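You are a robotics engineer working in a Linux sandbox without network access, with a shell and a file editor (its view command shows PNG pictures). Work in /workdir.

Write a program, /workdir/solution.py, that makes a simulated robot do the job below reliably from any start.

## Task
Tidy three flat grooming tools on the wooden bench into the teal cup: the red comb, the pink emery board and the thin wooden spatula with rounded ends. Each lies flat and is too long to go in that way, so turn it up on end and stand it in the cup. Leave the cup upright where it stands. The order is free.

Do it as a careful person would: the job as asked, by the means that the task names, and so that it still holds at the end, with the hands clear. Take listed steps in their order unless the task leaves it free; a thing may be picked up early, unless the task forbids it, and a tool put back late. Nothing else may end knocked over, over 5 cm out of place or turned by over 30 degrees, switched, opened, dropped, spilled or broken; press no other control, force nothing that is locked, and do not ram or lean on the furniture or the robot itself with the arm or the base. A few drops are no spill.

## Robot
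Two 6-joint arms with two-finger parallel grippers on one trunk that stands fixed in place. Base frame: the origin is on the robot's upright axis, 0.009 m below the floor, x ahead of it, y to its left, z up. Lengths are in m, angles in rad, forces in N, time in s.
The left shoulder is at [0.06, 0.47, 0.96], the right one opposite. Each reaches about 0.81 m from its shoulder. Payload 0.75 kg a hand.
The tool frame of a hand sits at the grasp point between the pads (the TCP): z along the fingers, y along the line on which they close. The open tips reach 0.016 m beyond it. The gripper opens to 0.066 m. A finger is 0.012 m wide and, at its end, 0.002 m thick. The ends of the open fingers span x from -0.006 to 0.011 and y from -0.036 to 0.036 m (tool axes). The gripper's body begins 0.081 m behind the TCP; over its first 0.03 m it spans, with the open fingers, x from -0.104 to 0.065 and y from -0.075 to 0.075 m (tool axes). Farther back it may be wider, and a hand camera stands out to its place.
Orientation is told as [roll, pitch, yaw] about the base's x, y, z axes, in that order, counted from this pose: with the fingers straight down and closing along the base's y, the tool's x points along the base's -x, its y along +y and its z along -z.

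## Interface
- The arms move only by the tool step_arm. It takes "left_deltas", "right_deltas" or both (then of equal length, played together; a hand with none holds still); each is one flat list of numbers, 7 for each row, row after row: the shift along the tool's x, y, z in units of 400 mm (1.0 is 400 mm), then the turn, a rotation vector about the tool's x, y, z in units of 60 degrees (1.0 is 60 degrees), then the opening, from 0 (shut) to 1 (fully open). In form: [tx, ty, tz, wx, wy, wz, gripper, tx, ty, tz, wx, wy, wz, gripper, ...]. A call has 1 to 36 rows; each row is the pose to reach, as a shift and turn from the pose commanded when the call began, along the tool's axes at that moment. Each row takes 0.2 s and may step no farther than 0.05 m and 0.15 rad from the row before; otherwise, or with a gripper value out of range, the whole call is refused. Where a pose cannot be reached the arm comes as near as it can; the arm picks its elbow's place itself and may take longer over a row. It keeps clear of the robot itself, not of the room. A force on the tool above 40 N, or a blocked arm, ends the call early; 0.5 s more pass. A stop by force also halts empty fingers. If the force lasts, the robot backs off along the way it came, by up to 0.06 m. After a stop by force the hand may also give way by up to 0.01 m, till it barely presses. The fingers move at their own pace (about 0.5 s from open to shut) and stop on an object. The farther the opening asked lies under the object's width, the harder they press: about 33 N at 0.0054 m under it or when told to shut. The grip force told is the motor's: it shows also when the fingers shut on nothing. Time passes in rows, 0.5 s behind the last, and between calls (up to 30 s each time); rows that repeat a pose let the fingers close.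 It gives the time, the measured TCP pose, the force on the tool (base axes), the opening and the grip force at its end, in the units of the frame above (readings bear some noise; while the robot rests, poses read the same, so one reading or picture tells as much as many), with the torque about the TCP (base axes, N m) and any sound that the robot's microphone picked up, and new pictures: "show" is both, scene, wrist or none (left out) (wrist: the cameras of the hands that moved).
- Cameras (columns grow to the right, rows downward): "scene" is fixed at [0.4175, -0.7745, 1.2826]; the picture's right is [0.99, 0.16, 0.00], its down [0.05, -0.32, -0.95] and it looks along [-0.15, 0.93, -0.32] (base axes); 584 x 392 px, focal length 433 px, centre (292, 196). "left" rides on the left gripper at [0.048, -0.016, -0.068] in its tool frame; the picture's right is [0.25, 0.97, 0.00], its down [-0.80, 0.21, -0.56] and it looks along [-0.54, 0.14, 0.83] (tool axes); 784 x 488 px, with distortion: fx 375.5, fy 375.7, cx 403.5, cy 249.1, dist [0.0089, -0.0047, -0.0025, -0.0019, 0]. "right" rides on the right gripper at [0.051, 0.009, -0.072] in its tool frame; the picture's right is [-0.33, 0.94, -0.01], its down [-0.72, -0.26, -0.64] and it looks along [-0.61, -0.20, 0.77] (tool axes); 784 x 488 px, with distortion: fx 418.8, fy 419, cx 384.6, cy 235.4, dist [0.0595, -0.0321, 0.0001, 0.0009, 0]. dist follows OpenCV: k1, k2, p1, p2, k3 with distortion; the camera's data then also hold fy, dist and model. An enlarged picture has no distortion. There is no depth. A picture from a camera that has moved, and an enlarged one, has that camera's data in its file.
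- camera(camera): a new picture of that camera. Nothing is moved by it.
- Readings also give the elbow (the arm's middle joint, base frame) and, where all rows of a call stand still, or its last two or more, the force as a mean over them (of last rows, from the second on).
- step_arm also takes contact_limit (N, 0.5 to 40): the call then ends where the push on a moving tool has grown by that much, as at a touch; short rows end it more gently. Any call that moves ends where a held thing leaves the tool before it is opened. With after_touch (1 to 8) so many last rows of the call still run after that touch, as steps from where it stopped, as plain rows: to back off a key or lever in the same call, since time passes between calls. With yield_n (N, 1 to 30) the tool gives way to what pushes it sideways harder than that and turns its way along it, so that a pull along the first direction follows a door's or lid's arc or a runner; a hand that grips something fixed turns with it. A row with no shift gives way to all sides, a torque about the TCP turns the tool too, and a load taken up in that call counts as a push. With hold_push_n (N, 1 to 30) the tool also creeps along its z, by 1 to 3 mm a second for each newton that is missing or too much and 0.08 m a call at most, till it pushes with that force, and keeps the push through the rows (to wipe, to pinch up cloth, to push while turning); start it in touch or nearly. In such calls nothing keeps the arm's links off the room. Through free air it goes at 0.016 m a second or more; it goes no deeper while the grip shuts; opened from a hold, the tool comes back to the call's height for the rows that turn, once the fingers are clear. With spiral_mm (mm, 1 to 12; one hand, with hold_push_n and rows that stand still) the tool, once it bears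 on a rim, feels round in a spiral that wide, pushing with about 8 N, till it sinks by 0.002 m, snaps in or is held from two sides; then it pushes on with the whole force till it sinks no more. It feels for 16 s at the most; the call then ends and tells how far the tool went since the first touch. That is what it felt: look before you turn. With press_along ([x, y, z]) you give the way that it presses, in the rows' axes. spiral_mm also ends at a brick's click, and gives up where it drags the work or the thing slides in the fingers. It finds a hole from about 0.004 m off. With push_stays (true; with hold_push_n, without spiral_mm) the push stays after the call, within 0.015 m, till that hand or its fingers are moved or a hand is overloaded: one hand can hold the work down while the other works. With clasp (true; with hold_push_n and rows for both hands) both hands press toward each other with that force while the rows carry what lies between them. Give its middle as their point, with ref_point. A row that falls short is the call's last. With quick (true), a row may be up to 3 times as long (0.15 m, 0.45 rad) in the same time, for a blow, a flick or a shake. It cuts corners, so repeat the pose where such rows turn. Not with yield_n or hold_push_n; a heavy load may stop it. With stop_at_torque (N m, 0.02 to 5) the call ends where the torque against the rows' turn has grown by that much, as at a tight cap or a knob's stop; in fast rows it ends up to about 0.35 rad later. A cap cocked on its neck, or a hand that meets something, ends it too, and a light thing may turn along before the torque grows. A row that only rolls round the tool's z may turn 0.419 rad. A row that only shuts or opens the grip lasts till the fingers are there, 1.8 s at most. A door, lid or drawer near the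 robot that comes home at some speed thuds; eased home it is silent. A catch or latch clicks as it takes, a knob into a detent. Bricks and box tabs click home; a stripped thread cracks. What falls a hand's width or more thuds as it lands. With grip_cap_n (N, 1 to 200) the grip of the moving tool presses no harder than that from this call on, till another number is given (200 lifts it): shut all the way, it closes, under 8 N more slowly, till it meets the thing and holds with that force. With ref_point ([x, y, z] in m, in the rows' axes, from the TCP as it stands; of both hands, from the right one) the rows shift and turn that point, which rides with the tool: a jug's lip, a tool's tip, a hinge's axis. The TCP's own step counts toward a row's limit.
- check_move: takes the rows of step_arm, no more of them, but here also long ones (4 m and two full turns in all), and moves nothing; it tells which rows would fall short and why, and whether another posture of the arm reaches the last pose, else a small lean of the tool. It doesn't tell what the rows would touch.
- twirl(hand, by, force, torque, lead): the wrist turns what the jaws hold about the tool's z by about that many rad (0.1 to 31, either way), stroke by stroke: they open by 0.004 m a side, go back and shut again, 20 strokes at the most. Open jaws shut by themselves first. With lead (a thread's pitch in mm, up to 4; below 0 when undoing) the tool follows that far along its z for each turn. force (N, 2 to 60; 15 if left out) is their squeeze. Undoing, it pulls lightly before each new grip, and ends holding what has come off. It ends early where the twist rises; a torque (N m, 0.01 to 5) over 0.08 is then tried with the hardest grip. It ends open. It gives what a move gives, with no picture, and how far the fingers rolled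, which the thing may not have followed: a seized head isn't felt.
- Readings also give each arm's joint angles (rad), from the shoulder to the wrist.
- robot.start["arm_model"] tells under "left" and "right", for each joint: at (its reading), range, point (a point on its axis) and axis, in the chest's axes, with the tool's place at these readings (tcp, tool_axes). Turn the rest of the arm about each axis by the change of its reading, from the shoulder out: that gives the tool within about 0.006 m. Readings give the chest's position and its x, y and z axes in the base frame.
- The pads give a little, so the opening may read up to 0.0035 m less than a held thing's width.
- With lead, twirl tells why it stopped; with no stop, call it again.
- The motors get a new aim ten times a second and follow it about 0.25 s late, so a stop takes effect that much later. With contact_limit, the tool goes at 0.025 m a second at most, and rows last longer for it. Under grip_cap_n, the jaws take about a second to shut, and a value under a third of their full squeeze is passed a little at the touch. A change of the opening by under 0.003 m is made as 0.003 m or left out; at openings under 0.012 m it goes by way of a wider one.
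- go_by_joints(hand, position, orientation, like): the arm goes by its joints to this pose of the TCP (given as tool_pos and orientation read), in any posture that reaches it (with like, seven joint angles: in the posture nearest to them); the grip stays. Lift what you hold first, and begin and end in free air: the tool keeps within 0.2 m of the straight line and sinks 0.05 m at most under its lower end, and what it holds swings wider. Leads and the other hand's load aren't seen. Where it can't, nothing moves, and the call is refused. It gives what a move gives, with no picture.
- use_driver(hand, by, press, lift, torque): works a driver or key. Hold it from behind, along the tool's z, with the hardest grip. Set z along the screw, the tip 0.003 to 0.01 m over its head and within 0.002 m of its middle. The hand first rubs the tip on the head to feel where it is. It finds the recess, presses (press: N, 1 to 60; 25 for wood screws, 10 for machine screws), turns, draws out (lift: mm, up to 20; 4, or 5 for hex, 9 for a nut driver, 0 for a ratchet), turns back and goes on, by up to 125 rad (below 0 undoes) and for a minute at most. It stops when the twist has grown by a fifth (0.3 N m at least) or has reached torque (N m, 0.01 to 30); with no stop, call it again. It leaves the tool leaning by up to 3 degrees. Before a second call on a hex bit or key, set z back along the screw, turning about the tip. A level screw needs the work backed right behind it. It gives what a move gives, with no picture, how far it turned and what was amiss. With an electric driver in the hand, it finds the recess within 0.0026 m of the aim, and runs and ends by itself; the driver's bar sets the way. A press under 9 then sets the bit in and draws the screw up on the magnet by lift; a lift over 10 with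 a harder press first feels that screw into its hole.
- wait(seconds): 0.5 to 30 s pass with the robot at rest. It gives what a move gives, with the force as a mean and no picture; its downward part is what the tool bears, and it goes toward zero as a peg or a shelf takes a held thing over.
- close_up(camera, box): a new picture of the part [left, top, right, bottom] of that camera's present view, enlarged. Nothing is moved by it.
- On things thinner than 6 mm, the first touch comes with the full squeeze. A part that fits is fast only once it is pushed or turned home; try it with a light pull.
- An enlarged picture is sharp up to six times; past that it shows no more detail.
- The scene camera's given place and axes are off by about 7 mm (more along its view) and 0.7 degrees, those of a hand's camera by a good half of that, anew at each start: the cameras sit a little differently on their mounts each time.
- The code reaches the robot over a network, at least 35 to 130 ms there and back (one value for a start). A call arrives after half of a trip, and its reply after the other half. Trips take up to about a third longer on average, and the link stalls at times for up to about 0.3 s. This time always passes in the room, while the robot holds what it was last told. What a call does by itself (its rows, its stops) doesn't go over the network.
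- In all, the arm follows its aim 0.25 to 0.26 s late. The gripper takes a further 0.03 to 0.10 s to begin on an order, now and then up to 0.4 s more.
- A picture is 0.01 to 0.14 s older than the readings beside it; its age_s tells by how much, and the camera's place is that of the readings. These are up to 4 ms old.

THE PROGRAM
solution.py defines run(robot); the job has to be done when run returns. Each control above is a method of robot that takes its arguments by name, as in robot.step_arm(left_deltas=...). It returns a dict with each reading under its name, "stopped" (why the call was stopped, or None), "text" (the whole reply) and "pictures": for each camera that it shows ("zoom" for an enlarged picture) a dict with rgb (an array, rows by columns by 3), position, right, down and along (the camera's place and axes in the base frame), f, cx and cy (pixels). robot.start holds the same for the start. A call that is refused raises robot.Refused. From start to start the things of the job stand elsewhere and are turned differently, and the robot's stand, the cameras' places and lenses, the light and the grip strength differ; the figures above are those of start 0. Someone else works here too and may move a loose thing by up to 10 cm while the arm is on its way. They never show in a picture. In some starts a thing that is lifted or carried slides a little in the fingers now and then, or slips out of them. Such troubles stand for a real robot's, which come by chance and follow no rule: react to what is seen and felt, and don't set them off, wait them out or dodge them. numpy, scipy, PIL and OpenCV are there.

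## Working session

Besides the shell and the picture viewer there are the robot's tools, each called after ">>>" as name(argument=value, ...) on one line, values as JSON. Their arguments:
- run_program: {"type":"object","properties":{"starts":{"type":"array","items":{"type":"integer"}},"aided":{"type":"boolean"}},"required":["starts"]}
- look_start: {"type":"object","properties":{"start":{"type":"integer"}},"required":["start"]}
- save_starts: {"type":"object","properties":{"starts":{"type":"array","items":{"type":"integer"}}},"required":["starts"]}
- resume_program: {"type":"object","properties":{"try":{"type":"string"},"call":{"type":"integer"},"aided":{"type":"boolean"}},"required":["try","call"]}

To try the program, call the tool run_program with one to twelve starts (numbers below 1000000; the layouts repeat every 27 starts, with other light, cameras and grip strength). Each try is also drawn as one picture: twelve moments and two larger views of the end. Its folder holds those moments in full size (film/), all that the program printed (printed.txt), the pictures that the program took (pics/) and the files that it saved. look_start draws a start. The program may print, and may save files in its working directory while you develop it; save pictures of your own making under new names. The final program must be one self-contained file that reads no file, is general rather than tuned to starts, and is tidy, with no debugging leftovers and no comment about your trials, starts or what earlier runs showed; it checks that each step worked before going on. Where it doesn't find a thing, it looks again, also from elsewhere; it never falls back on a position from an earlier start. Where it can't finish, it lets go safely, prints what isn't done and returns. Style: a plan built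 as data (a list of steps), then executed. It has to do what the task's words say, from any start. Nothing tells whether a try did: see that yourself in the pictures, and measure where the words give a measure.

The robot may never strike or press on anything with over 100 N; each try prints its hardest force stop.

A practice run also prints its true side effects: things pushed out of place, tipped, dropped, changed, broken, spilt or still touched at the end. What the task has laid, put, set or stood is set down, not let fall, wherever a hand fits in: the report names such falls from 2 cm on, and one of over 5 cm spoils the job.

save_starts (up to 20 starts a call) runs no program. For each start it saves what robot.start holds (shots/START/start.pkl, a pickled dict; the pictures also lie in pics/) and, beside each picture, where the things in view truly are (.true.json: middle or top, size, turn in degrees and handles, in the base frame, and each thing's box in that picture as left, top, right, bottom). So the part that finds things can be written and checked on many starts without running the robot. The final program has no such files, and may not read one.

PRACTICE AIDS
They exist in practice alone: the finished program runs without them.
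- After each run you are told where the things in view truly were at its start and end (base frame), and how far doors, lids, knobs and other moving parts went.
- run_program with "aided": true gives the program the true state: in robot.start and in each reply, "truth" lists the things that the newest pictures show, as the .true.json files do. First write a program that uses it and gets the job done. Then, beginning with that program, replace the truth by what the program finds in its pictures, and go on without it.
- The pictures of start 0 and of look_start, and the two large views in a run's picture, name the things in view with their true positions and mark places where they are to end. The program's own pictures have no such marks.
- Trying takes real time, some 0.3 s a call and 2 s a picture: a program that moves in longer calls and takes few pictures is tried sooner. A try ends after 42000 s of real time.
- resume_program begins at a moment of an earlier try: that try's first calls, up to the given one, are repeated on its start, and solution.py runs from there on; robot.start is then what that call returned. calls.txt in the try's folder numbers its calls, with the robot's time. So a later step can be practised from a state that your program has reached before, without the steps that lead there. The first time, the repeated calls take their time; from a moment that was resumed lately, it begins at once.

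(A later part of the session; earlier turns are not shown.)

View /workdir/pics/m0.png

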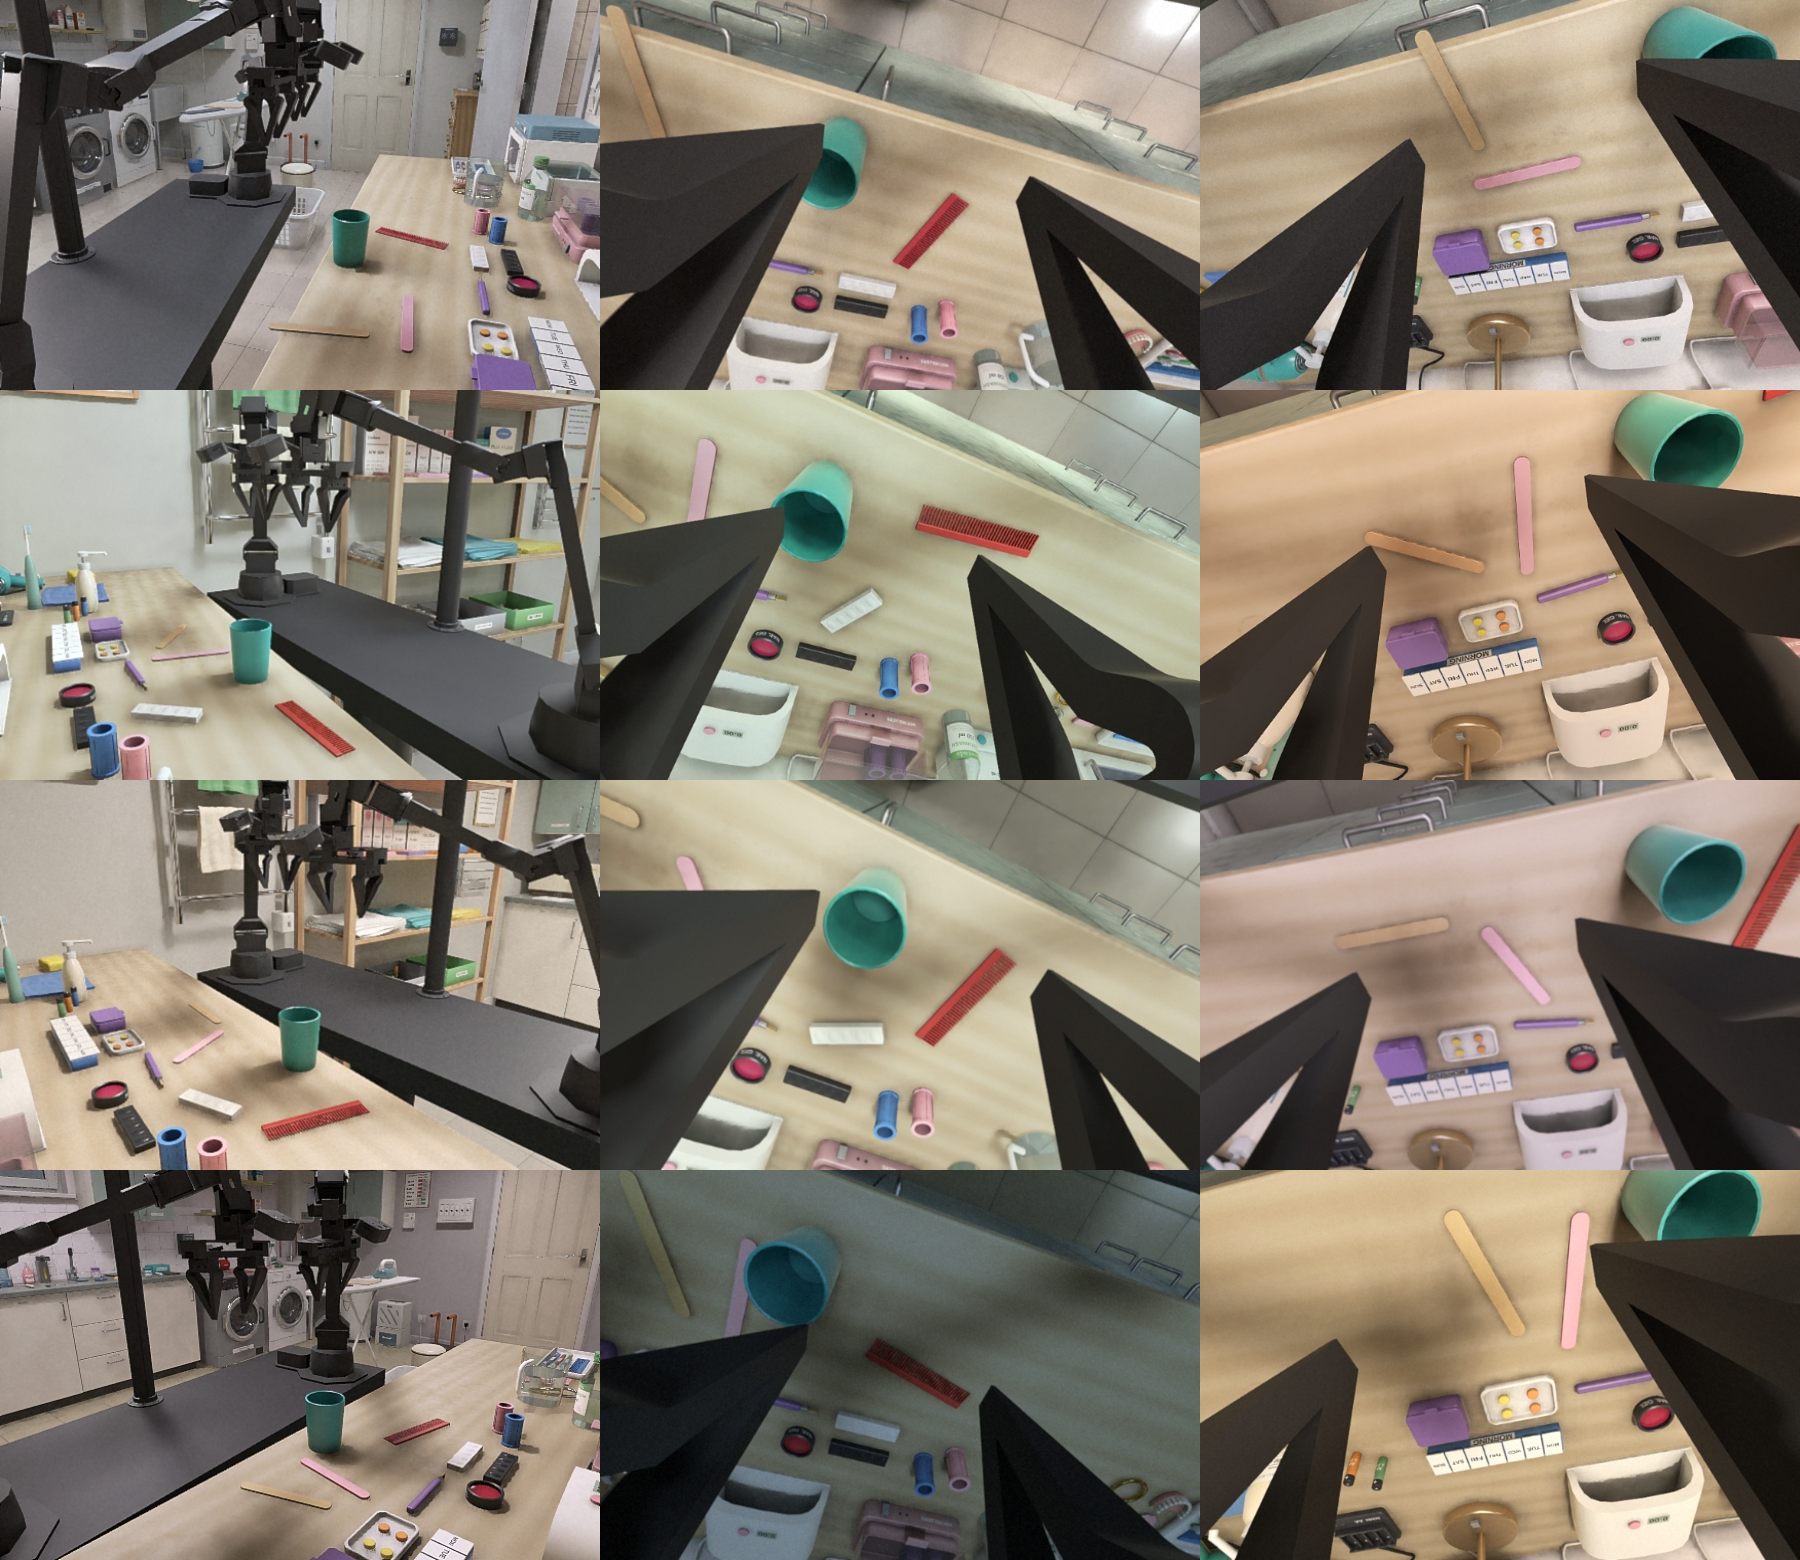

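View /workdir/pics/m1.png

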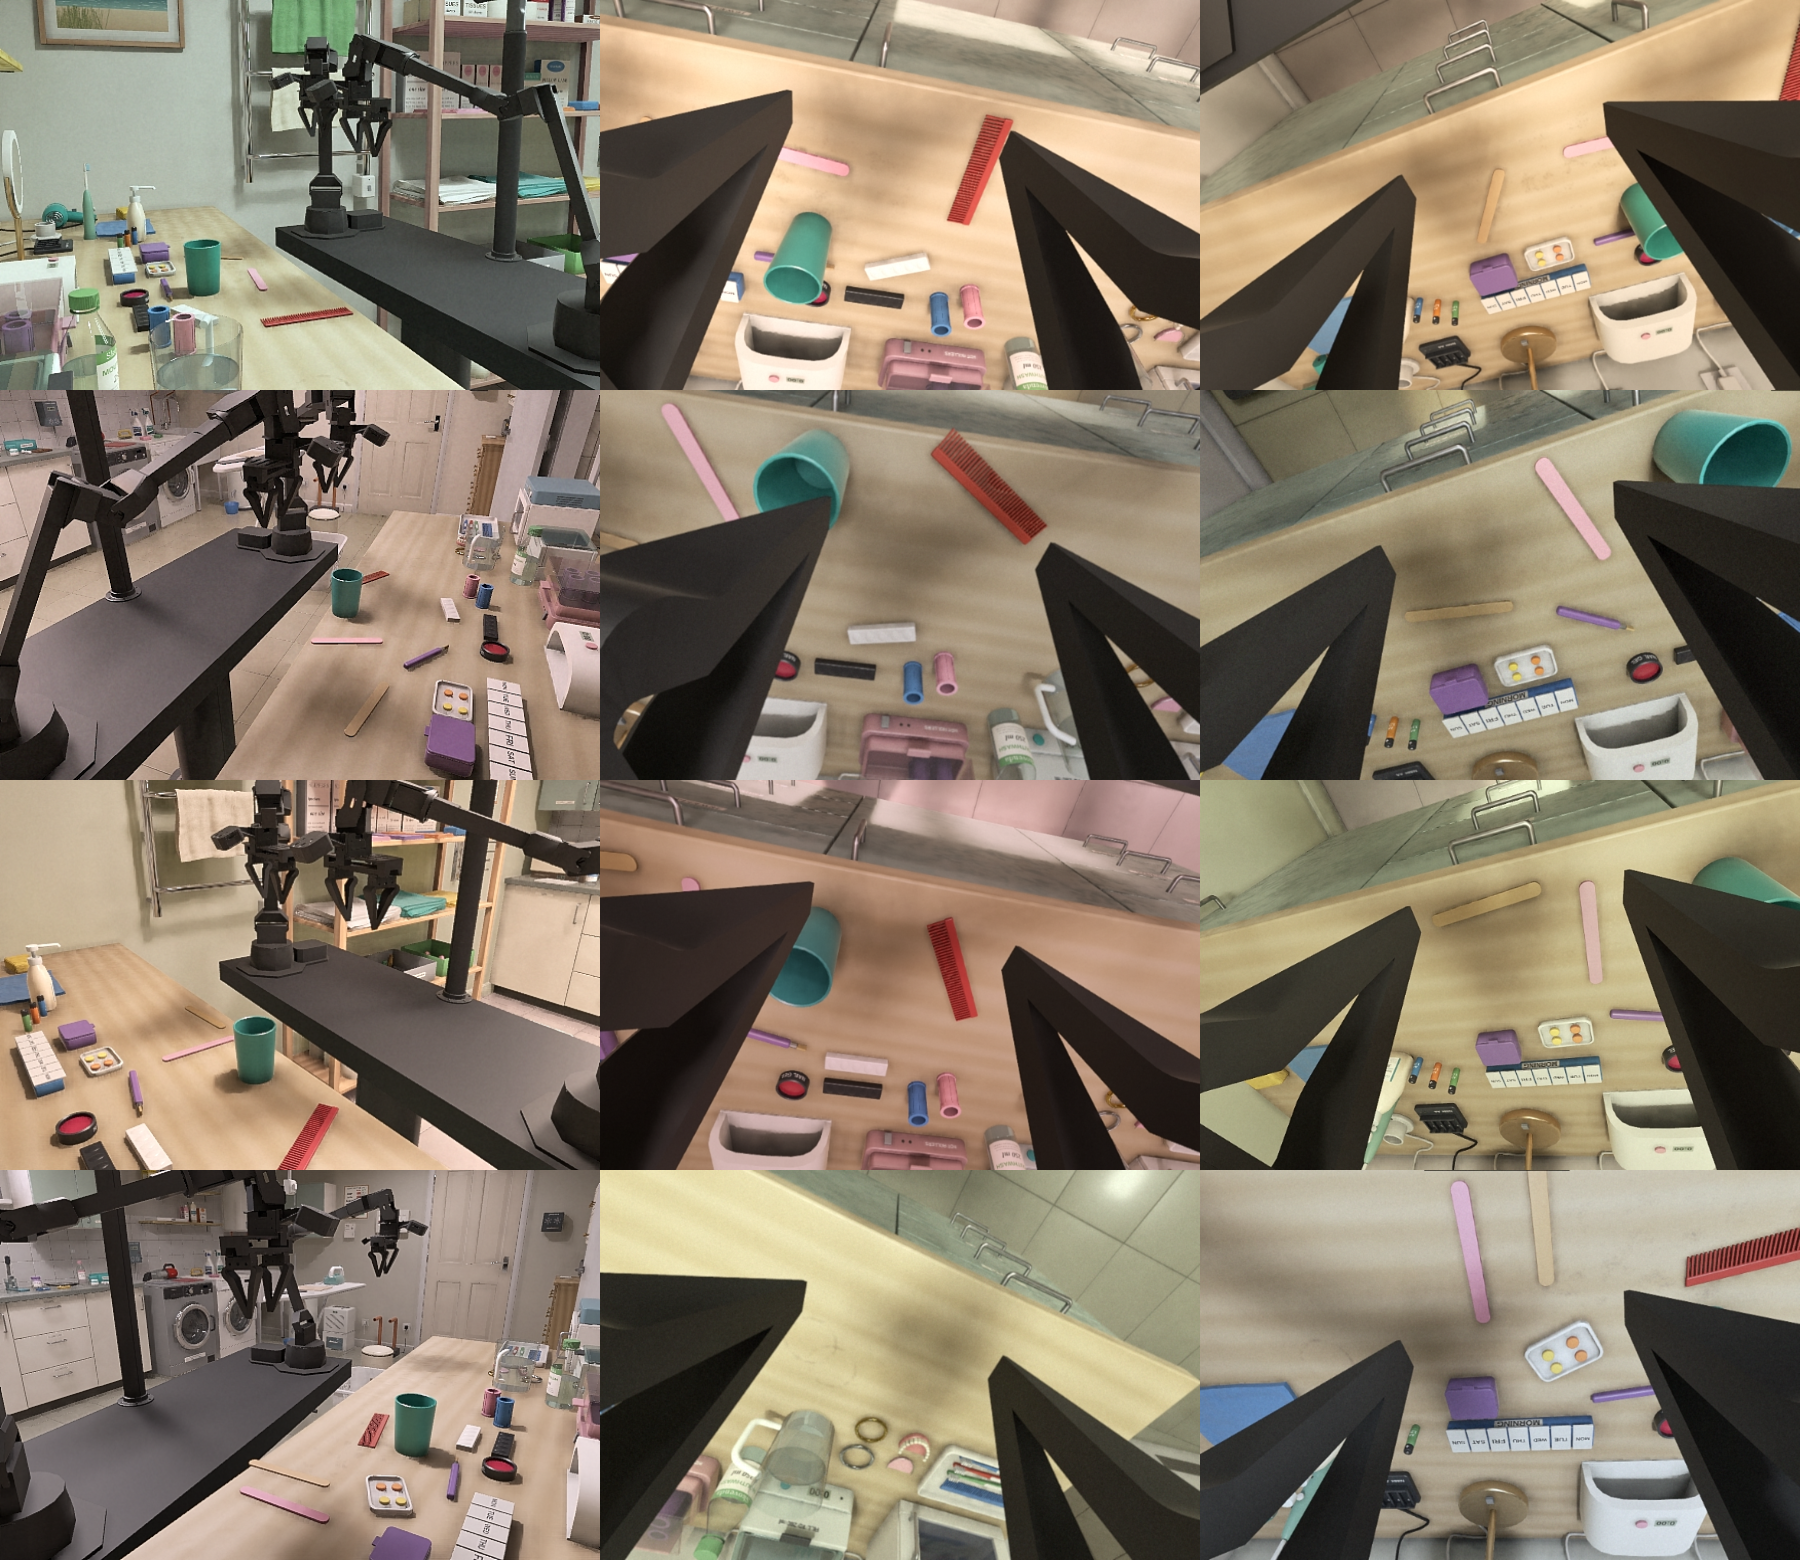

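View /workdir/pics/m2.png

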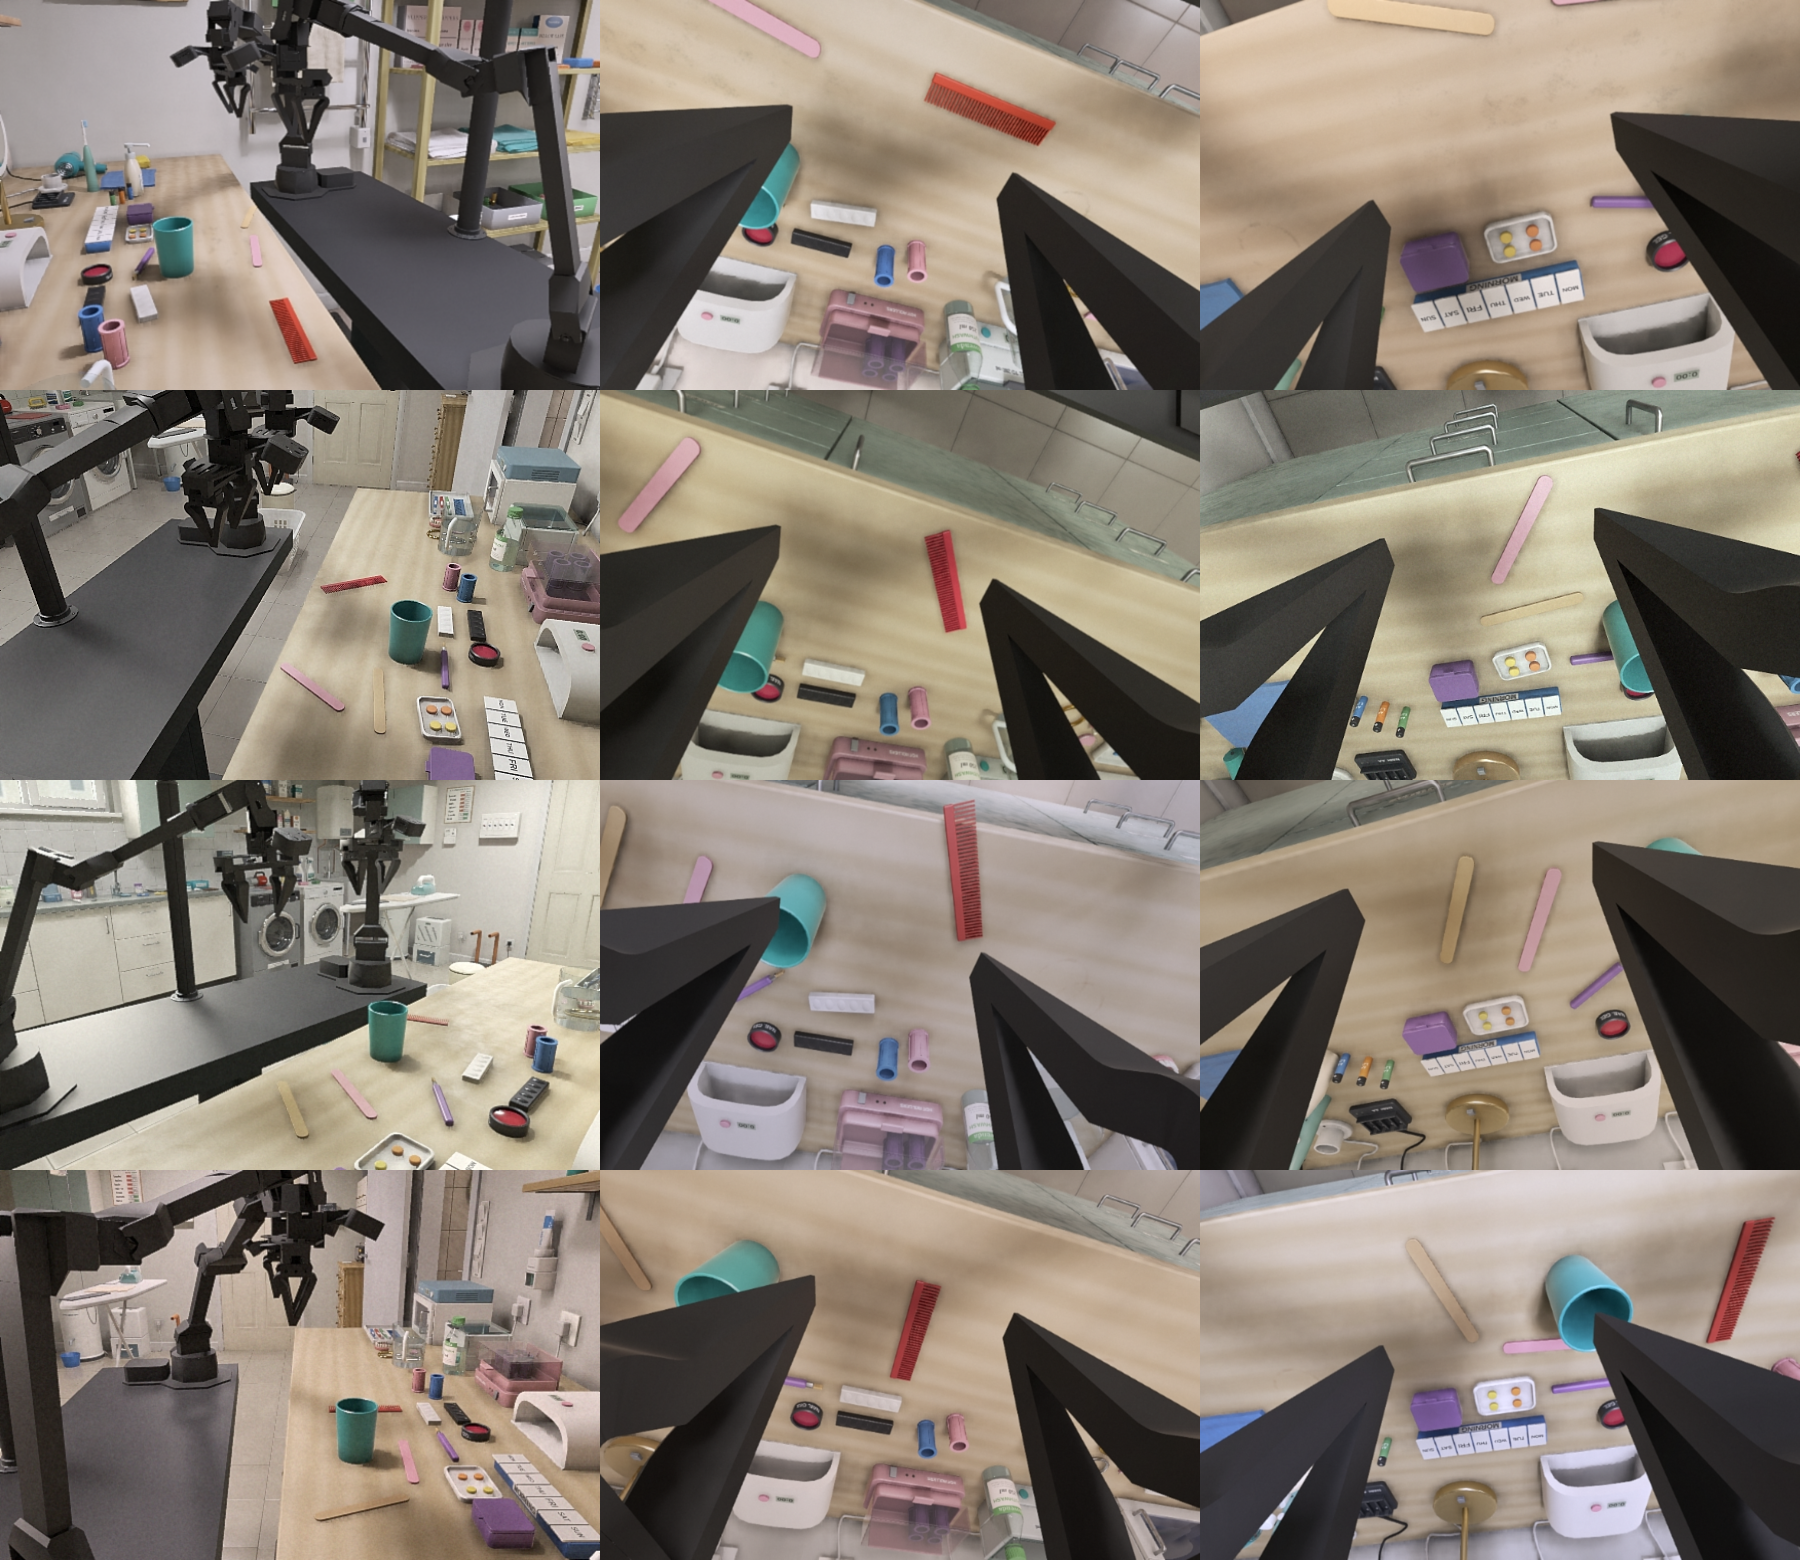

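```bash
cd /workdir; python3 -c "
import pickle, numpy as np, json
for i in range(16):
    s=pickle.load(open(f'shots/{i}/start.pkl','rb'))
    th={}
    for c in ('scene','left','right'):
        for t in json.load(open(f'shots/{i}/pics/000_{c}.true.json'))['things']: th[t['name']]=t
    print(i, 'scene',s['pictures']['scene']['position'], s['pictures']['scene']['f'], s['pictures']['scene']['rgb'].shape, s['left_tool_pos'], s['right_tool_pos'], s['chest position'])
    for n in ('wide comb','rinse cup','emery board','wooden spatula'):
        t=th.get(n)
        print('   ',n,t and (t['centre'],t['size'],t['yaw'],t['tilt'],t['foot_top_z']))
"
```

```text
0 scene [ 0.4175 -0.7745  1.2826] 432.8 (392, 584, 3) [0.2743, 0.0971, 1.1551] [0.2633, -0.1219, 1.1552] [0.0, 0.0, 0.9601]
    wide comb ([0.514, 0.154, 0.871], [0.16, 0.033, 0.005], 154.0, 0, [0.869, 0.874])
    rinse cup ([0.384, 0.017, 0.919], [0.072, 0.068, 0.1], 29.0, 0, [0.869, 0.969])
    emery board ([0.485, -0.176, 0.871], [0.018, 0.15, 0.005], 175.0, 0, [0.869, 0.874])
    wooden spatula ([0.354, -0.221, 0.871], [0.018, 0.15, 0.004], -88.0, 0, [0.869, 0.873])
1 scene [0.7281 0.7522 1.2307] 469.0 (392, 584, 3) [0.271, 0.1048, 1.1406] [0.2689, -0.1095, 1.1406] [-0.0001, -0.0, 0.96]
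    wide comb ([0.363, 0.245, 0.857], [0.16, 0.033, 0.005], -90.0, 0, [0.854, 0.859])
    rinse cup ([0.36, 0.05, 0.905], [0.072, 0.068, 0.1], 140.0, 0, [0.854, 0.955])
    emery board ([0.415, -0.095, 0.857], [0.018, 0.15, 0.005], -104.0, 0, [0.854, 0.859])
    wooden spatula ([0.411, -0.221, 0.856], [0.018, 0.15, 0.004], 140.0, 0, [0.854, 0.858])
2 scene [0.8241 0.5584 1.241 ] 421.8 (392, 584, 3) [0.2786, 0.0833, 1.1358] [0.2617, -0.1257, 1.1642] [-0.0001, 0.0, 0.9599]
    wide comb ([0.447, 0.202, 0.853], [0.16, 0.033, 0.005], 161.0, 0, [0.85, 0.855])
    rinse cup ([0.353, 0.063, 0.901], [0.072, 0.068, 0.1], -14.0, 0, [0.85, 0.951])
    emery board ([0.45, -0.116, 0.853], [0.018, 0.15, 0.005], -67.0, 0, [0.85, 0.855])
    wooden spatula ([0.354, -0.26, 0.852], [0.018, 0.15, 0.004], -6.0, 0, [0.85, 0.854])
3 scene [ 0.7236 -0.5927  1.2723] 420.8 (392, 584, 3) [0.2743, 0.0954, 1.1555] [0.255, -0.1381, 1.1561] [0.0001, -0.0, 0.96]
    wide comb ([0.45, 0.172, 0.872], [0.16, 0.033, 0.005], -110.0, 0, [0.869, 0.874])
    rinse cup ([0.33, 0.015, 0.92], [0.072, 0.068, 0.1], -151.0, 0, [0.869, 0.97])
    emery board ([0.402, -0.071, 0.872], [0.018, 0.15, 0.005], 77.0, 0, [0.869, 0.874])
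    wooden spatula ([0.368, -0.156, 0.871], [0.018, 0.15, 0.004], 104.0, 0, [0.869, 0.873])
4 scene [0.8424 1.0445 1.2432] 538.5 (392, 584, 3) [0.2724, 0.1019, 1.1494] [0.2536, -0.1421, 1.1739] [0.0001, -0.0001, 0.9599]
    wide comb ([0.449, 0.214, 0.866], [0.16, 0.033, 0.005], -5.0, 0, [0.864, 0.869])
    rinse cup ([0.572, -0.002, 0.914], [0.072, 0.068, 0.1], 178.0, 0, [0.864, 0.964])
    emery board ([0.453, -0.024, 0.866], [0.018, 0.15, 0.005], -9.0, 0, [0.864, 0.869])
    wooden spatula ([0.488, -0.235, 0.866], [0.018, 0.15, 0.004], 54.0, 0, [0.864, 0.868])
5 scene [ 0.6088 -0.7022  1.3535] 404.0 (392, 584, 3) [0.2848, 0.2112, 1.1375] [0.2827, -0.0672, 1.1362] [0.0001, 0.0001, 0.9601]
    wide comb ([0.354, 0.317, 0.853], [0.16, 0.033, 0.005], -119.0, 0, [0.851, 0.856])
    rinse cup ([0.358, 0.127, 0.901], [0.072, 0.068, 0.1], 161.0, 0, [0.851, 0.951])
    emery board ([0.403, 0.007, 0.853], [0.018, 0.15, 0.005], -65.0, 0, [0.851, 0.856])
    wooden spatula ([0.498, -0.167, 0.853], [0.018, 0.15, 0.004], 171.0, 0, [0.851, 0.855])
6 scene [0.7364 0.6646 1.2956] 439.8 (392, 584, 3) [0.2594, 0.1309, 1.1389] [0.2663, -0.1151, 1.1385] [-0.0, 0.0001, 0.9601]
    wide comb ([0.431, 0.248, 0.855], [0.16, 0.033, 0.005], 33.0, 0, [0.853, 0.858])
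    rinse cup ([0.413, 0.061, 0.903], [0.072, 0.068, 0.1], -87.0, 0, [0.853, 0.953])
    emery board ([0.458, -0.078, 0.855], [0.018, 0.15, 0.005], 93.0, 0, [0.853, 0.858])
    wooden spatula ([0.394, -0.207, 0.855], [0.018, 0.15, 0.004], 9.0, 0, [0.853, 0.857])
7 scene [ 0.6024 -0.7437  1.2413] 411.7 (392, 584, 3) [0.3, 0.4698, 1.1569] [0.2888, -0.2062, 1.1504] [0.0, 0.0, 0.9599]
    wide comb ([0.411, 0.028, 0.866], [0.16, 0.033, 0.005], -86.0, 0, [0.864, 0.869])
    rinse cup ([0.494, -0.024, 0.914], [0.072, 0.068, 0.1], -171.0, 0, [0.864, 0.964])
    emery board ([0.356, -0.276, 0.866], [0.018, 0.15, 0.005], -96.0, 0, [0.864, 0.869])
    wooden spatula ([0.326, -0.196, 0.866], [0.018, 0.15, 0.004], -94.0, 0, [0.864, 0.868])
8 scene [0.5196 0.7693 1.2651] 424.1 (392, 584, 3) [0.2679, 0.1125, 1.1413] [0.311, -0.1703, 1.1415] [-0.0002, -0.0, 0.96]
    wide comb ([0.33, 0.238, 0.858], [0.16, 0.033, 0.005], 85.0, 0, [0.855, 0.86])
    rinse cup ([0.47, -0.01, 0.905], [0.072, 0.068, 0.1], -163.0, 0, [0.855, 0.956])
    emery board ([0.309, -0.041, 0.858], [0.018, 0.15, 0.005], 168.0, 0, [0.855, 0.86])
    wooden spatula ([0.272, -0.238, 0.857], [0.018, 0.15, 0.004], 156.0, 0, [0.855, 0.859])
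9 scene [ 0.4928 -0.6724  1.3928] 434.6 (392, 584, 3) [0.2688, 0.1104, 1.1399] [0.2648, -0.1198, 1.1396] [0.0001, -0.0, 0.9599]
    wide comb ([0.414, 0.25, 0.857], [0.16, 0.033, 0.005], 33.0, 0, [0.854, 0.859])
    rinse cup ([0.539, 0.008, 0.904], [0.072, 0.068, 0.1], -107.0, 0, [0.854, 0.954])
    emery board ([0.386, -0.117, 0.857], [0.018, 0.15, 0.005], 55.0, 0, [0.854, 0.859])
    wooden spatula ([0.501, -0.121, 0.856], [0.018, 0.15, 0.004], -174.0, 0, [0.854, 0.858])
10 scene [ 0.8824 -0.5015  1.2606] 421.5 (392, 584, 3) [0.2887, 0.2056, 1.1692] [0.2785, -0.0825, 1.1443] [0.0, 0.0, 0.96]
    wide comb ([0.343, 0.289, 0.862], [0.16, 0.033, 0.005], -154.0, 0, [0.859, 0.864])
    rinse cup ([0.418, 0.1, 0.909], [0.072, 0.068, 0.1], -62.0, 0, [0.859, 0.959])
    emery board ([0.466, -0.046, 0.862], [0.018, 0.15, 0.005], -112.0, 0, [0.859, 0.864])
    wooden spatula ([0.433, -0.145, 0.861], [0.018, 0.15, 0.004], 64.0, 0, [0.859, 0.863])
11 scene [ 0.2447 -0.8094  1.2749] 448.5 (392, 584, 3) [0.2826, 0.0696, 1.1505] [0.3006, -0.1882, 1.152] [0.0003, -0.0001, 0.96]
    wide comb ([0.472, 0.11, 0.868], [0.16, 0.033, 0.005], 175.0, 0, [0.865, 0.87])
    rinse cup ([0.407, -0.097, 0.915], [0.072, 0.068, 0.1], -150.0, 0, [0.865, 0.965])
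    emery board ([0.493, -0.126, 0.868], [0.018, 0.15, 0.005], -10.0, 0, [0.865, 0.87])
    wooden spatula ([0.386, -0.253, 0.867], [0.018, 0.15, 0.004], -76.0, 0, [0.865, 0.869])
12 scene [0.822  0.6569 1.191 ] 432.6 (392, 584, 3) [0.2634, 0.1228, 1.1406] [0.2706, -0.1046, 1.1395] [0.0, -0.0001, 0.96]
    wide comb ([0.513, 0.215, 0.856], [0.16, 0.033, 0.005], 75.0, 0, [0.854, 0.859])
    rinse cup ([0.325, 0.045, 0.904], [0.072, 0.068, 0.1], 66.0, 0, [0.854, 0.954])
    emery board ([0.488, 0.034, 0.856], [0.018, 0.15, 0.005], -104.0, 0, [0.854, 0.859])
    wooden spatula ([0.402, -0.134, 0.856], [0.018, 0.15, 0.004], 140.0, 0, [0.854, 0.858])
13 scene [0.8046 0.6453 1.2939] 457.9 (392, 584, 3) [0.2697, 0.1081, 1.1533] [0.2564, -0.1371, 1.1543] [0.0002, -0.0001, 0.9601]
    wide comb ([0.458, 0.218, 0.87], [0.16, 0.033, 0.005], -28.0, 0, [0.868, 0.873])
    rinse cup ([0.455, 0.064, 0.918], [0.072, 0.068, 0.1], 13.0, 0, [0.868, 0.968])
    emery board ([0.463, -0.128, 0.87], [0.018, 0.15, 0.005], 80.0, 0, [0.868, 0.873])
    wooden spatula ([0.435, -0.221, 0.87], [0.018, 0.15, 0.004], -86.0, 0, [0.868, 0.872])
14 scene [ 0.7434 -0.6958  1.339 ] 415.2 (392, 584, 3) [0.2799, 0.0774, 1.1453] [0.2589, -0.1317, 1.1448] [0.0, -0.0, 0.96]
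    wide comb ([0.56, 0.259, 0.862], [0.16, 0.033, 0.005], -5.0, 0, [0.859, 0.864])
    rinse cup ([0.442, -0.01, 0.909], [0.072, 0.068, 0.1], 63.0, 0, [0.859, 0.959])
    emery board ([0.374, -0.124, 0.862], [0.018, 0.15, 0.005], 167.0, 0, [0.859, 0.864])
    wooden spatula ([0.505, -0.201, 0.861], [0.018, 0.15, 0.004], 136.0, 0, [0.859, 0.863])
15 scene [-0.3359 -0.5678  1.2624] 538.5 (392, 584, 3) [0.3968, 0.4693, 1.1374] [0.3065, -0.1795, 1.1401] [0.0, -0.0, 0.96]
    wide comb ([0.378, 0.177, 0.856], [0.16, 0.033, 0.005], -91.0, 0, [0.853, 0.858])
    rinse cup ([0.42, -0.048, 0.904], [0.072, 0.068, 0.1], -138.0, 0, [0.853, 0.954])
    emery board ([0.376, -0.247, 0.856], [0.018, 0.15, 0.005], -10.0, 0, [0.853, 0.858])
    wooden spatula ([0.486, -0.266, 0.855], [0.018, 0.15, 0.004], -13.0, 0, [0.853, 0.857])
```

```bash
mkdir -p /workdir/dev; cd /workdir; cat > dev/base.py <<'EOF'
import numpy as np
import cv2
from scipy.optimize import least_squares
from scipy.spatial.transform import Rotation

FINGERS_DOWN = np.diag([-1.0, 1.0, -1.0])
UP = np.array([0.0, 0.0, 1.0])

def unit(v):
    v = np.asarray(v, float)
    return v / np.linalg.norm(v, axis=-1, keepdims=True)

def turn(rotvec):
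    return cv2.Rodrigues(np.asarray(rotvec, float))[0]

def turn_vector(matrix):
    return Rotation.from_matrix(matrix).as_rotvec()

def pose_of(reply, side):
    return np.array(reply[side+'_tool_pos'],float), Rotation.from_euler('xyz', reply[side+'_orientation']).as_matrix() @ FINGERS_DOWN
EOF
python3 -c "
import sys; sys.path.insert(0,'dev')
from base import *
import pickle
np.set_printoptions(precision=3,suppress=True,linewidth=200)
for i in range(16):
    s=pickle.load(open(f'shots/{i}/start.pkl','rb'))
    for h in ('left','right'):
        p,R=pose_of(s,h); c=s['pictures'][h]
        print(i,h[0],R.T@(c['position']-p),R.T@c['along'],R.T@c['right'],c['f'],c['rgb'].shape[:2],s[h+'_orientation'])
"
```

```text
0 l [ 0.048 -0.016 -0.068] [-0.542  0.141  0.828] [ 0.251  0.968 -0.001] 375.5 (488, 784) [0.011, 0.005, 0.0]
0 r [ 0.052  0.008 -0.071] [-0.611 -0.201  0.766] [-0.326  0.945 -0.012] 418.8 (488, 784) [-0.01, 0.007, 0.0]
1 l [ 0.051 -0.008 -0.067] [-0.602  0.175  0.779] [ 0.255  0.967 -0.021] 400.4 (488, 784) [0.01, 0.007, 0.0]
1 r [ 0.054  0.015 -0.071] [-0.611 -0.14   0.779] [-0.294  0.954 -0.059] 437.7 (488, 784) [-0.012, 0.007, 0.0]
2 l [ 0.047 -0.018 -0.071] [-0.537  0.104  0.837] [0.296 0.952 0.072] 422.8 (488, 784) [0.012, 0.007, 0.0]
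2 r [ 0.051  0.019 -0.066] [-0.547 -0.142  0.825] [-0.248  0.969  0.003] 419.6 (488, 784) [-0.012, 0.007, 0.002]
3 l [ 0.056 -0.009 -0.068] [-0.577  0.081  0.813] [0.286 0.952 0.108] 398.3 (488, 784) [0.01, 0.009, -0.003]
3 r [ 0.045  0.016 -0.066] [-0.588 -0.124  0.799] [-0.309  0.948 -0.081] 461.0 (488, 784) [-0.009, 0.005, -0.002]
4 l [ 0.053 -0.016 -0.067] [-0.61   0.114  0.784] [0.186 0.983 0.002] 441.6 (488, 784) [0.012, 0.007, 0.0]
4 r [ 0.047  0.011 -0.067] [-0.575 -0.164  0.802] [-0.327  0.944 -0.041] 384.4 (488, 784) [-0.01, 0.005, 0.004]
5 l [ 0.047 -0.015 -0.067] [-0.617  0.117  0.778] [0.205 0.979 0.015] 428.2 (488, 784) [0.008, 0.007, 0.0]
5 r [ 0.052  0.008 -0.071] [-0.582 -0.132  0.803] [-0.261  0.965 -0.03 ] 424.0 (488, 784) [-0.014, 0.007, 0.0]
6 l [ 0.046 -0.019 -0.07 ] [-0.555  0.171  0.814] [0.306 0.952 0.009] 420.6 (488, 784) [0.009, 0.005, 0.0]
6 r [ 0.05   0.012 -0.07 ] [-0.626 -0.205  0.753] [-0.21   0.973  0.09 ] 416.8 (488, 784) [-0.012, 0.007, 0.0]
7 l [ 0.048 -0.016 -0.069] [-0.525  0.125  0.842] [0.328 0.942 0.065] 381.3 (488, 784) [0.002, 0.011, 0.0]
7 r [ 0.047  0.013 -0.068] [-0.577 -0.181  0.797] [-0.241  0.97   0.046] 424.8 (488, 784) [-0.01, 0.007, 0.0]
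8 l [ 0.048 -0.008 -0.069] [-0.592  0.1    0.8  ] [0.259 0.963 0.072] 378.6 (488, 784) [0.012, 0.005, 0.0]
8 r [ 0.048  0.015 -0.065] [-0.533 -0.144  0.834] [-0.332  0.942 -0.049] 458.4 (488, 784) [-0.01, 0.007, 0.0]
9 l [ 0.054 -0.02  -0.07 ] [-0.542  0.183  0.82 ] [ 0.27   0.962 -0.036] 396.5 (488, 784) [0.011, 0.007, 0.0]
9 r [ 0.051  0.013 -0.066] [-0.548 -0.111  0.829] [-0.157  0.987  0.029] 419.1 (488, 784) [-0.012, 0.007, -0.002]
10 l [ 0.051 -0.008 -0.069] [-0.529  0.117  0.84 ] [0.255 0.967 0.026] 424.2 (488, 784) [0.007, 0.003, 0.0]
10 r [ 0.046  0.018 -0.067] [-0.643 -0.132  0.755] [-0.182  0.983  0.016] 420.1 (488, 784) [-0.014, 0.007, 0.001]
11 l [ 0.057 -0.014 -0.07 ] [-0.648  0.102  0.755] [0.178 0.984 0.02 ] 398.5 (488, 784) [0.009, 0.004, 0.0]
11 r [ 0.057  0.012 -0.071] [-0.596 -0.11   0.795] [-0.172  0.985  0.007] 380.8 (488, 784) [-0.009, 0.007, 0.0]
12 l [ 0.058 -0.013 -0.072] [-0.498  0.191  0.846] [ 0.319  0.948 -0.026] 376.6 (488, 784) [0.011, 0.005, -0.002]
12 r [ 0.049  0.007 -0.065] [-0.594 -0.17   0.786] [-0.297  0.955 -0.018] 449.8 (488, 784) [-0.012, 0.007, 0.002]
13 l [ 0.047 -0.012 -0.066] [-0.594  0.178  0.785] [0.31  0.95  0.019] 461.2 (488, 784) [0.011, 0.009, 0.0]
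13 r [ 0.049  0.016 -0.071] [-0.593 -0.116  0.797] [-0.312  0.945 -0.094] 388.5 (488, 784) [-0.009, 0.004, -0.003]
14 l [ 0.055 -0.009 -0.07 ] [-0.601  0.22   0.768] [ 0.298  0.954 -0.04 ] 421.0 (488, 784) [0.01, 0.005, 0.0]
14 r [ 0.056  0.016 -0.07 ] [-0.569 -0.081  0.819] [-0.231  0.971 -0.065] 427.9 (488, 784) [-0.014, 0.007, 0.0]
15 l [ 0.05 -0.01 -0.07] [-0.552  0.176  0.815] [ 0.256  0.966 -0.035] 381.6 (488, 784) [0.0, 0.011, 0.002]
15 r [ 0.051  0.011 -0.065] [-0.638 -0.122  0.76 ] [-0.241  0.969 -0.047] 378.2 (488, 784) [-0.01, 0.007, 0.0]
```

```bash
cd /workdir; cat > dev/base.py <<'EOF'
import numpy as np
import cv2
from scipy.optimize import least_squares
from scipy.spatial.transform import Rotation

FINGERS_DOWN = np.diag([-1.0, 1.0, -1.0])
UP = np.array([0.0, 0.0, 1.0])
FULL_GAP = 0.066

def unit(v):
    v = np.asarray(v, float)
    return v / np.linalg.norm(v, axis=-1, keepdims=True)

def turn(rotvec):
    return cv2.Rodrigues(np.asarray(rotvec, float))[0]

def turn_vector(matrix):
    return Rotation.from_matrix(matrix).as_rotvec()

def heading(angle):
    return np.array([np.cos(angle), np.sin(angle), 0.0])

def angle_about(axis, a, b):
    return np.arctan2(axis @ np.cross(a, b), a @ b - (a @ axis) * (b @ axis))

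def pose_of(reply, side):
    return np.array(reply[side+'_tool_pos'],float), Rotation.from_euler('xyz', reply[side+'_orientation']).as_matrix() @ FINGERS_DOWN

def leaning(yaw, lean):
    """Tool axes: fingers point toward yaw, lean from straight down; camera behind."""
    return turn(yaw * UP) @ turn([0, -lean, 0]) @ FINGERS_DOWN

class Kinematics:
    def __init__(self, model, chest):
        self.at = np.array(model["at"])
        self.range = np.array(model["range"])
        self.points = np.array(model["point"]) + chest
        self.axes = np.array([unit(a) if any(a) else a for a in model["axis"]])
        self.tcp = np.array(model["tcp"]) + chest
        self.tool = Rotation.from_matrix(np.array(model["tool_axes"]).T).as_matrix()

    def forward(self, joints):
        place, axes = self.tcp, self.tool
        for i in reversed(range(7)):
            step = turn(self.axes[i] * (joints[i] - self.at[i]))
            place, axes = self.points[i] + step @ (place - self.points[i]), step @ axes
        return place, axes

    def inverse(self, place, axes):
        shoulder, elbow, wrist = self.points[[1, 3, 5]]
        whole = axes @ self.tool.T
        goal = place + whole @ (wrist - self.tcp) - shoulder
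        upper, fore = elbow - shoulder, wrist - elbow
        bend = (goal @ goal - upper @ upper - fore @ fore) / (2 * np.linalg.norm(upper) * np.linalg.norm(fore))
        if abs(bend) >= 1:
            return None
        by = np.zeros(7)
        by[0] = angle_about(self.axes[0], wrist - shoulder, goal)
        by[3] = np.arccos(bend) - angle_about(self.axes[3], upper, fore)
        by[1] = angle_about(self.axes[1], upper + turn(self.axes[3] * by[3]) @ fore, turn(-self.axes[0] * by[0]) @ goal)
        rest = (turn(self.axes[0] * by[0]) @ turn(self.axes[1] * (by[1] + by[3]))).T @ whole
        fingers = self.tool[:, 2]
        by[5] = np.arccos(np.clip(unit(fore) @ rest @ fingers, -1, 1)) - angle_about(self.axes[5], fore, fingers)
        by[4] = angle_about(self.axes[4], turn(self.axes[5] * by[5]) @ fingers, rest @ fingers)
        rest = (turn(self.axes[4] * by[4]) @ turn(self.axes[5] * by[5])).T @ rest
        by[6] = angle_about(self.axes[6], self.tool[:, 0], rest @ self.tool[:, 0])
        return (self.at + by + np.pi) % (2 * np.pi) - np.pi

    def margin(self, joints):
        if joints is None: return -1.0
        m = np.minimum(joints - self.range[:, 0], self.range[:, 1] - joints)
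        m[2] = joints[5] - 0.3
        return m.min()
EOF
python3 -c "
import sys; sys.path.insert(0,'dev')
from base import *
import pickle
np.set_printoptions(precision=2,suppress=True,linewidth=200)
s=pickle.load(open(f'shots/0/start.pkl','rb'))
k=Kinematics(s['arm_model']['right'],s['chest position'])
for t in (20,30):
  for xy in [(0.27,-0.24),(0.35,-0.2),(0.45,-0.1),(0.55,-0.2),(0.5,0.05),(0.58,0.0)]:
    print(t,xy,np.array([k.margin(k.inverse(np.array([*xy,0.875]),leaning(np.radians(a),np.radians(t)))) for a in range(0,360,20)]))
print('place')
for xy in [(0.33,0.0),(0.4,-0.1),(0.36,0.13),(0.45,0.05),(0.57,0.0)]:
    print(xy,np.array([k.margin(k.inverse(np.array([*xy,1.0]),leaning(np.radians(a+180),np.radians(-60)))) for a in range(-100,200,20)]))
    print(xy,np.array([k.margin(k.inverse(np.array([*xy,1.15]),leaning(np.radians(a+180),np.radians(-60)))) for a in range(-100,200,20)]))
q=k.inverse(np.array([.4,0,1.0]),leaning(np.radians(180),np.radians(-60))); print(q,k.forward(q))
"
```

```text
20 (0.27, -0.24) [0.41 0.27 0.19 0.2  0.3  0.44 0.58 0.72 0.74 0.49 0.25 0.   0.06 0.31 0.55 0.8  0.69 0.55]
20 (0.35, -0.2) [ 0.43  0.31  0.24  0.28  0.39  0.54  0.69  0.84  0.75  0.48  0.22 -0.05  0.14  0.41  0.67  0.86  0.74  0.58]
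20 (0.45, -0.1) [ 0.64  0.54  0.48  0.51  0.61  0.6   0.52  0.42  0.31  0.18 -1.   -1.   -1.    0.12  0.27  0.39  0.49  0.58]
20 (0.55, -0.2) [ 0.61  0.54  0.54  0.6   0.54  0.46  0.35  0.2  -1.   -1.   -1.   -1.   -1.   -1.    0.22  0.36  0.47  0.55]
20 (0.5, 0.05) [-1. -1. -1. -1. -1. -1. -1. -1. -1. -1. -1. -1. -1. -1. -1. -1. -1. -1.]
20 (0.58, 0.0) [-1. -1. -1. -1. -1. -1. -1. -1. -1. -1. -1. -1. -1. -1. -1. -1. -1. -1.]
30 (0.27, -0.24) [ 0.39  0.17 -0.04 -0.    0.22  0.44  0.64  0.81  0.62  0.42  0.21 -0.01  0.05  0.26  0.47  0.67  0.77  0.59]
30 (0.35, -0.2) [ 0.36  0.13 -0.01  0.08  0.29  0.52  0.74  0.83  0.67  0.44  0.2  -0.05  0.13  0.38  0.61  0.8   0.8   0.59]
30 (0.45, -0.1) [ 0.53  0.31  0.2   0.26  0.45  0.63  0.51  0.37  0.18 -1.   -1.   -1.   -1.   -1.    0.05  0.31  0.47  0.59]
30 (0.55, -0.2) [ 0.41  0.26  0.27  0.43  0.58  0.47  0.31 -1.   -1.   -1.   -1.   -1.   -1.   -1.    0.02  0.33  0.48  0.59]
30 (0.5, 0.05) [-1.    0.09  0.23  0.22  0.08 -1.   -1.   -1.   -1.   -1.   -1.   -1.   -1.   -1.   -1.   -1.   -1.   -1.  ]
30 (0.58, 0.0) [-1. -1. -1. -1. -1. -1. -1. -1. -1. -1. -1. -1. -1. -1. -1. -1. -1. -1.]
place
(0.33, 0.0) [-1.   -1.   -1.   -1.    0.5   0.72  0.55  0.14 -0.29  0.14  0.55  0.73  0.5  -1.   -1.  ]
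(0.33, 0.0) [-1.   -1.   -1.   -1.   -1.    0.73  0.78  0.4  -0.08  0.4   0.77  0.73 -1.   -1.   -1.  ]
(0.4, -0.1) [-1.   -1.    0.1   0.49  0.77  0.7   0.31 -0.13 -0.01  0.41  0.79  0.72  0.39 -1.   -1.  ]
(0.4, -0.1) [-1.   -1.   -1.    0.21  0.61  0.91  0.53  0.21  0.27  0.63  0.89  0.51 -1.   -1.   -1.  ]
(0.36, 0.13) [-1.   -1.   -1.   -1.   -1.   -1.    0.41  0.28 -0.04  0.15  0.49 -1.   -1.   -1.   -1.  ]
(0.36, 0.13) [-1.   -1.   -1.   -1.   -1.   -1.   -1.    0.55  0.03  0.42 -1.   -1.   -1.   -1.   -1.  ]
(0.45, 0.05) [-1.   -1.   -1.   -1.   -1.    0.38  0.46  0.05 -0.05  0.33  0.47 -1.   -1.   -1.   -1.  ]
(0.45, 0.05) [-1.   -1.   -1.   -1.   -1.   -1.    0.59  0.37  0.17  0.66 -1.   -1.   -1.   -1.   -1.  ]
(0.57, 0.0) [-1.   -1.   -1.   -1.   -1.    0.27  0.31  0.01  0.2   0.36 -1.   -1.   -1.   -1.   -1.  ]
(0.57, 0.0) [-1.   -1.   -1.   -1.   -1.   -1.   -1.   -0.01  0.28 -1.   -1.   -1.   -1.   -1.   -1.  ]
[ 1.23  0.56  0.    1.29 -1.11  1.14 -1.49] (array([ 0.4, -0. ,  1. ]), array([[ 0.5 , -0.  ,  0.87],
       [-0.  , -1.  , -0.  ],
       [ 0.87,  0.  , -0.5 ]]))
```

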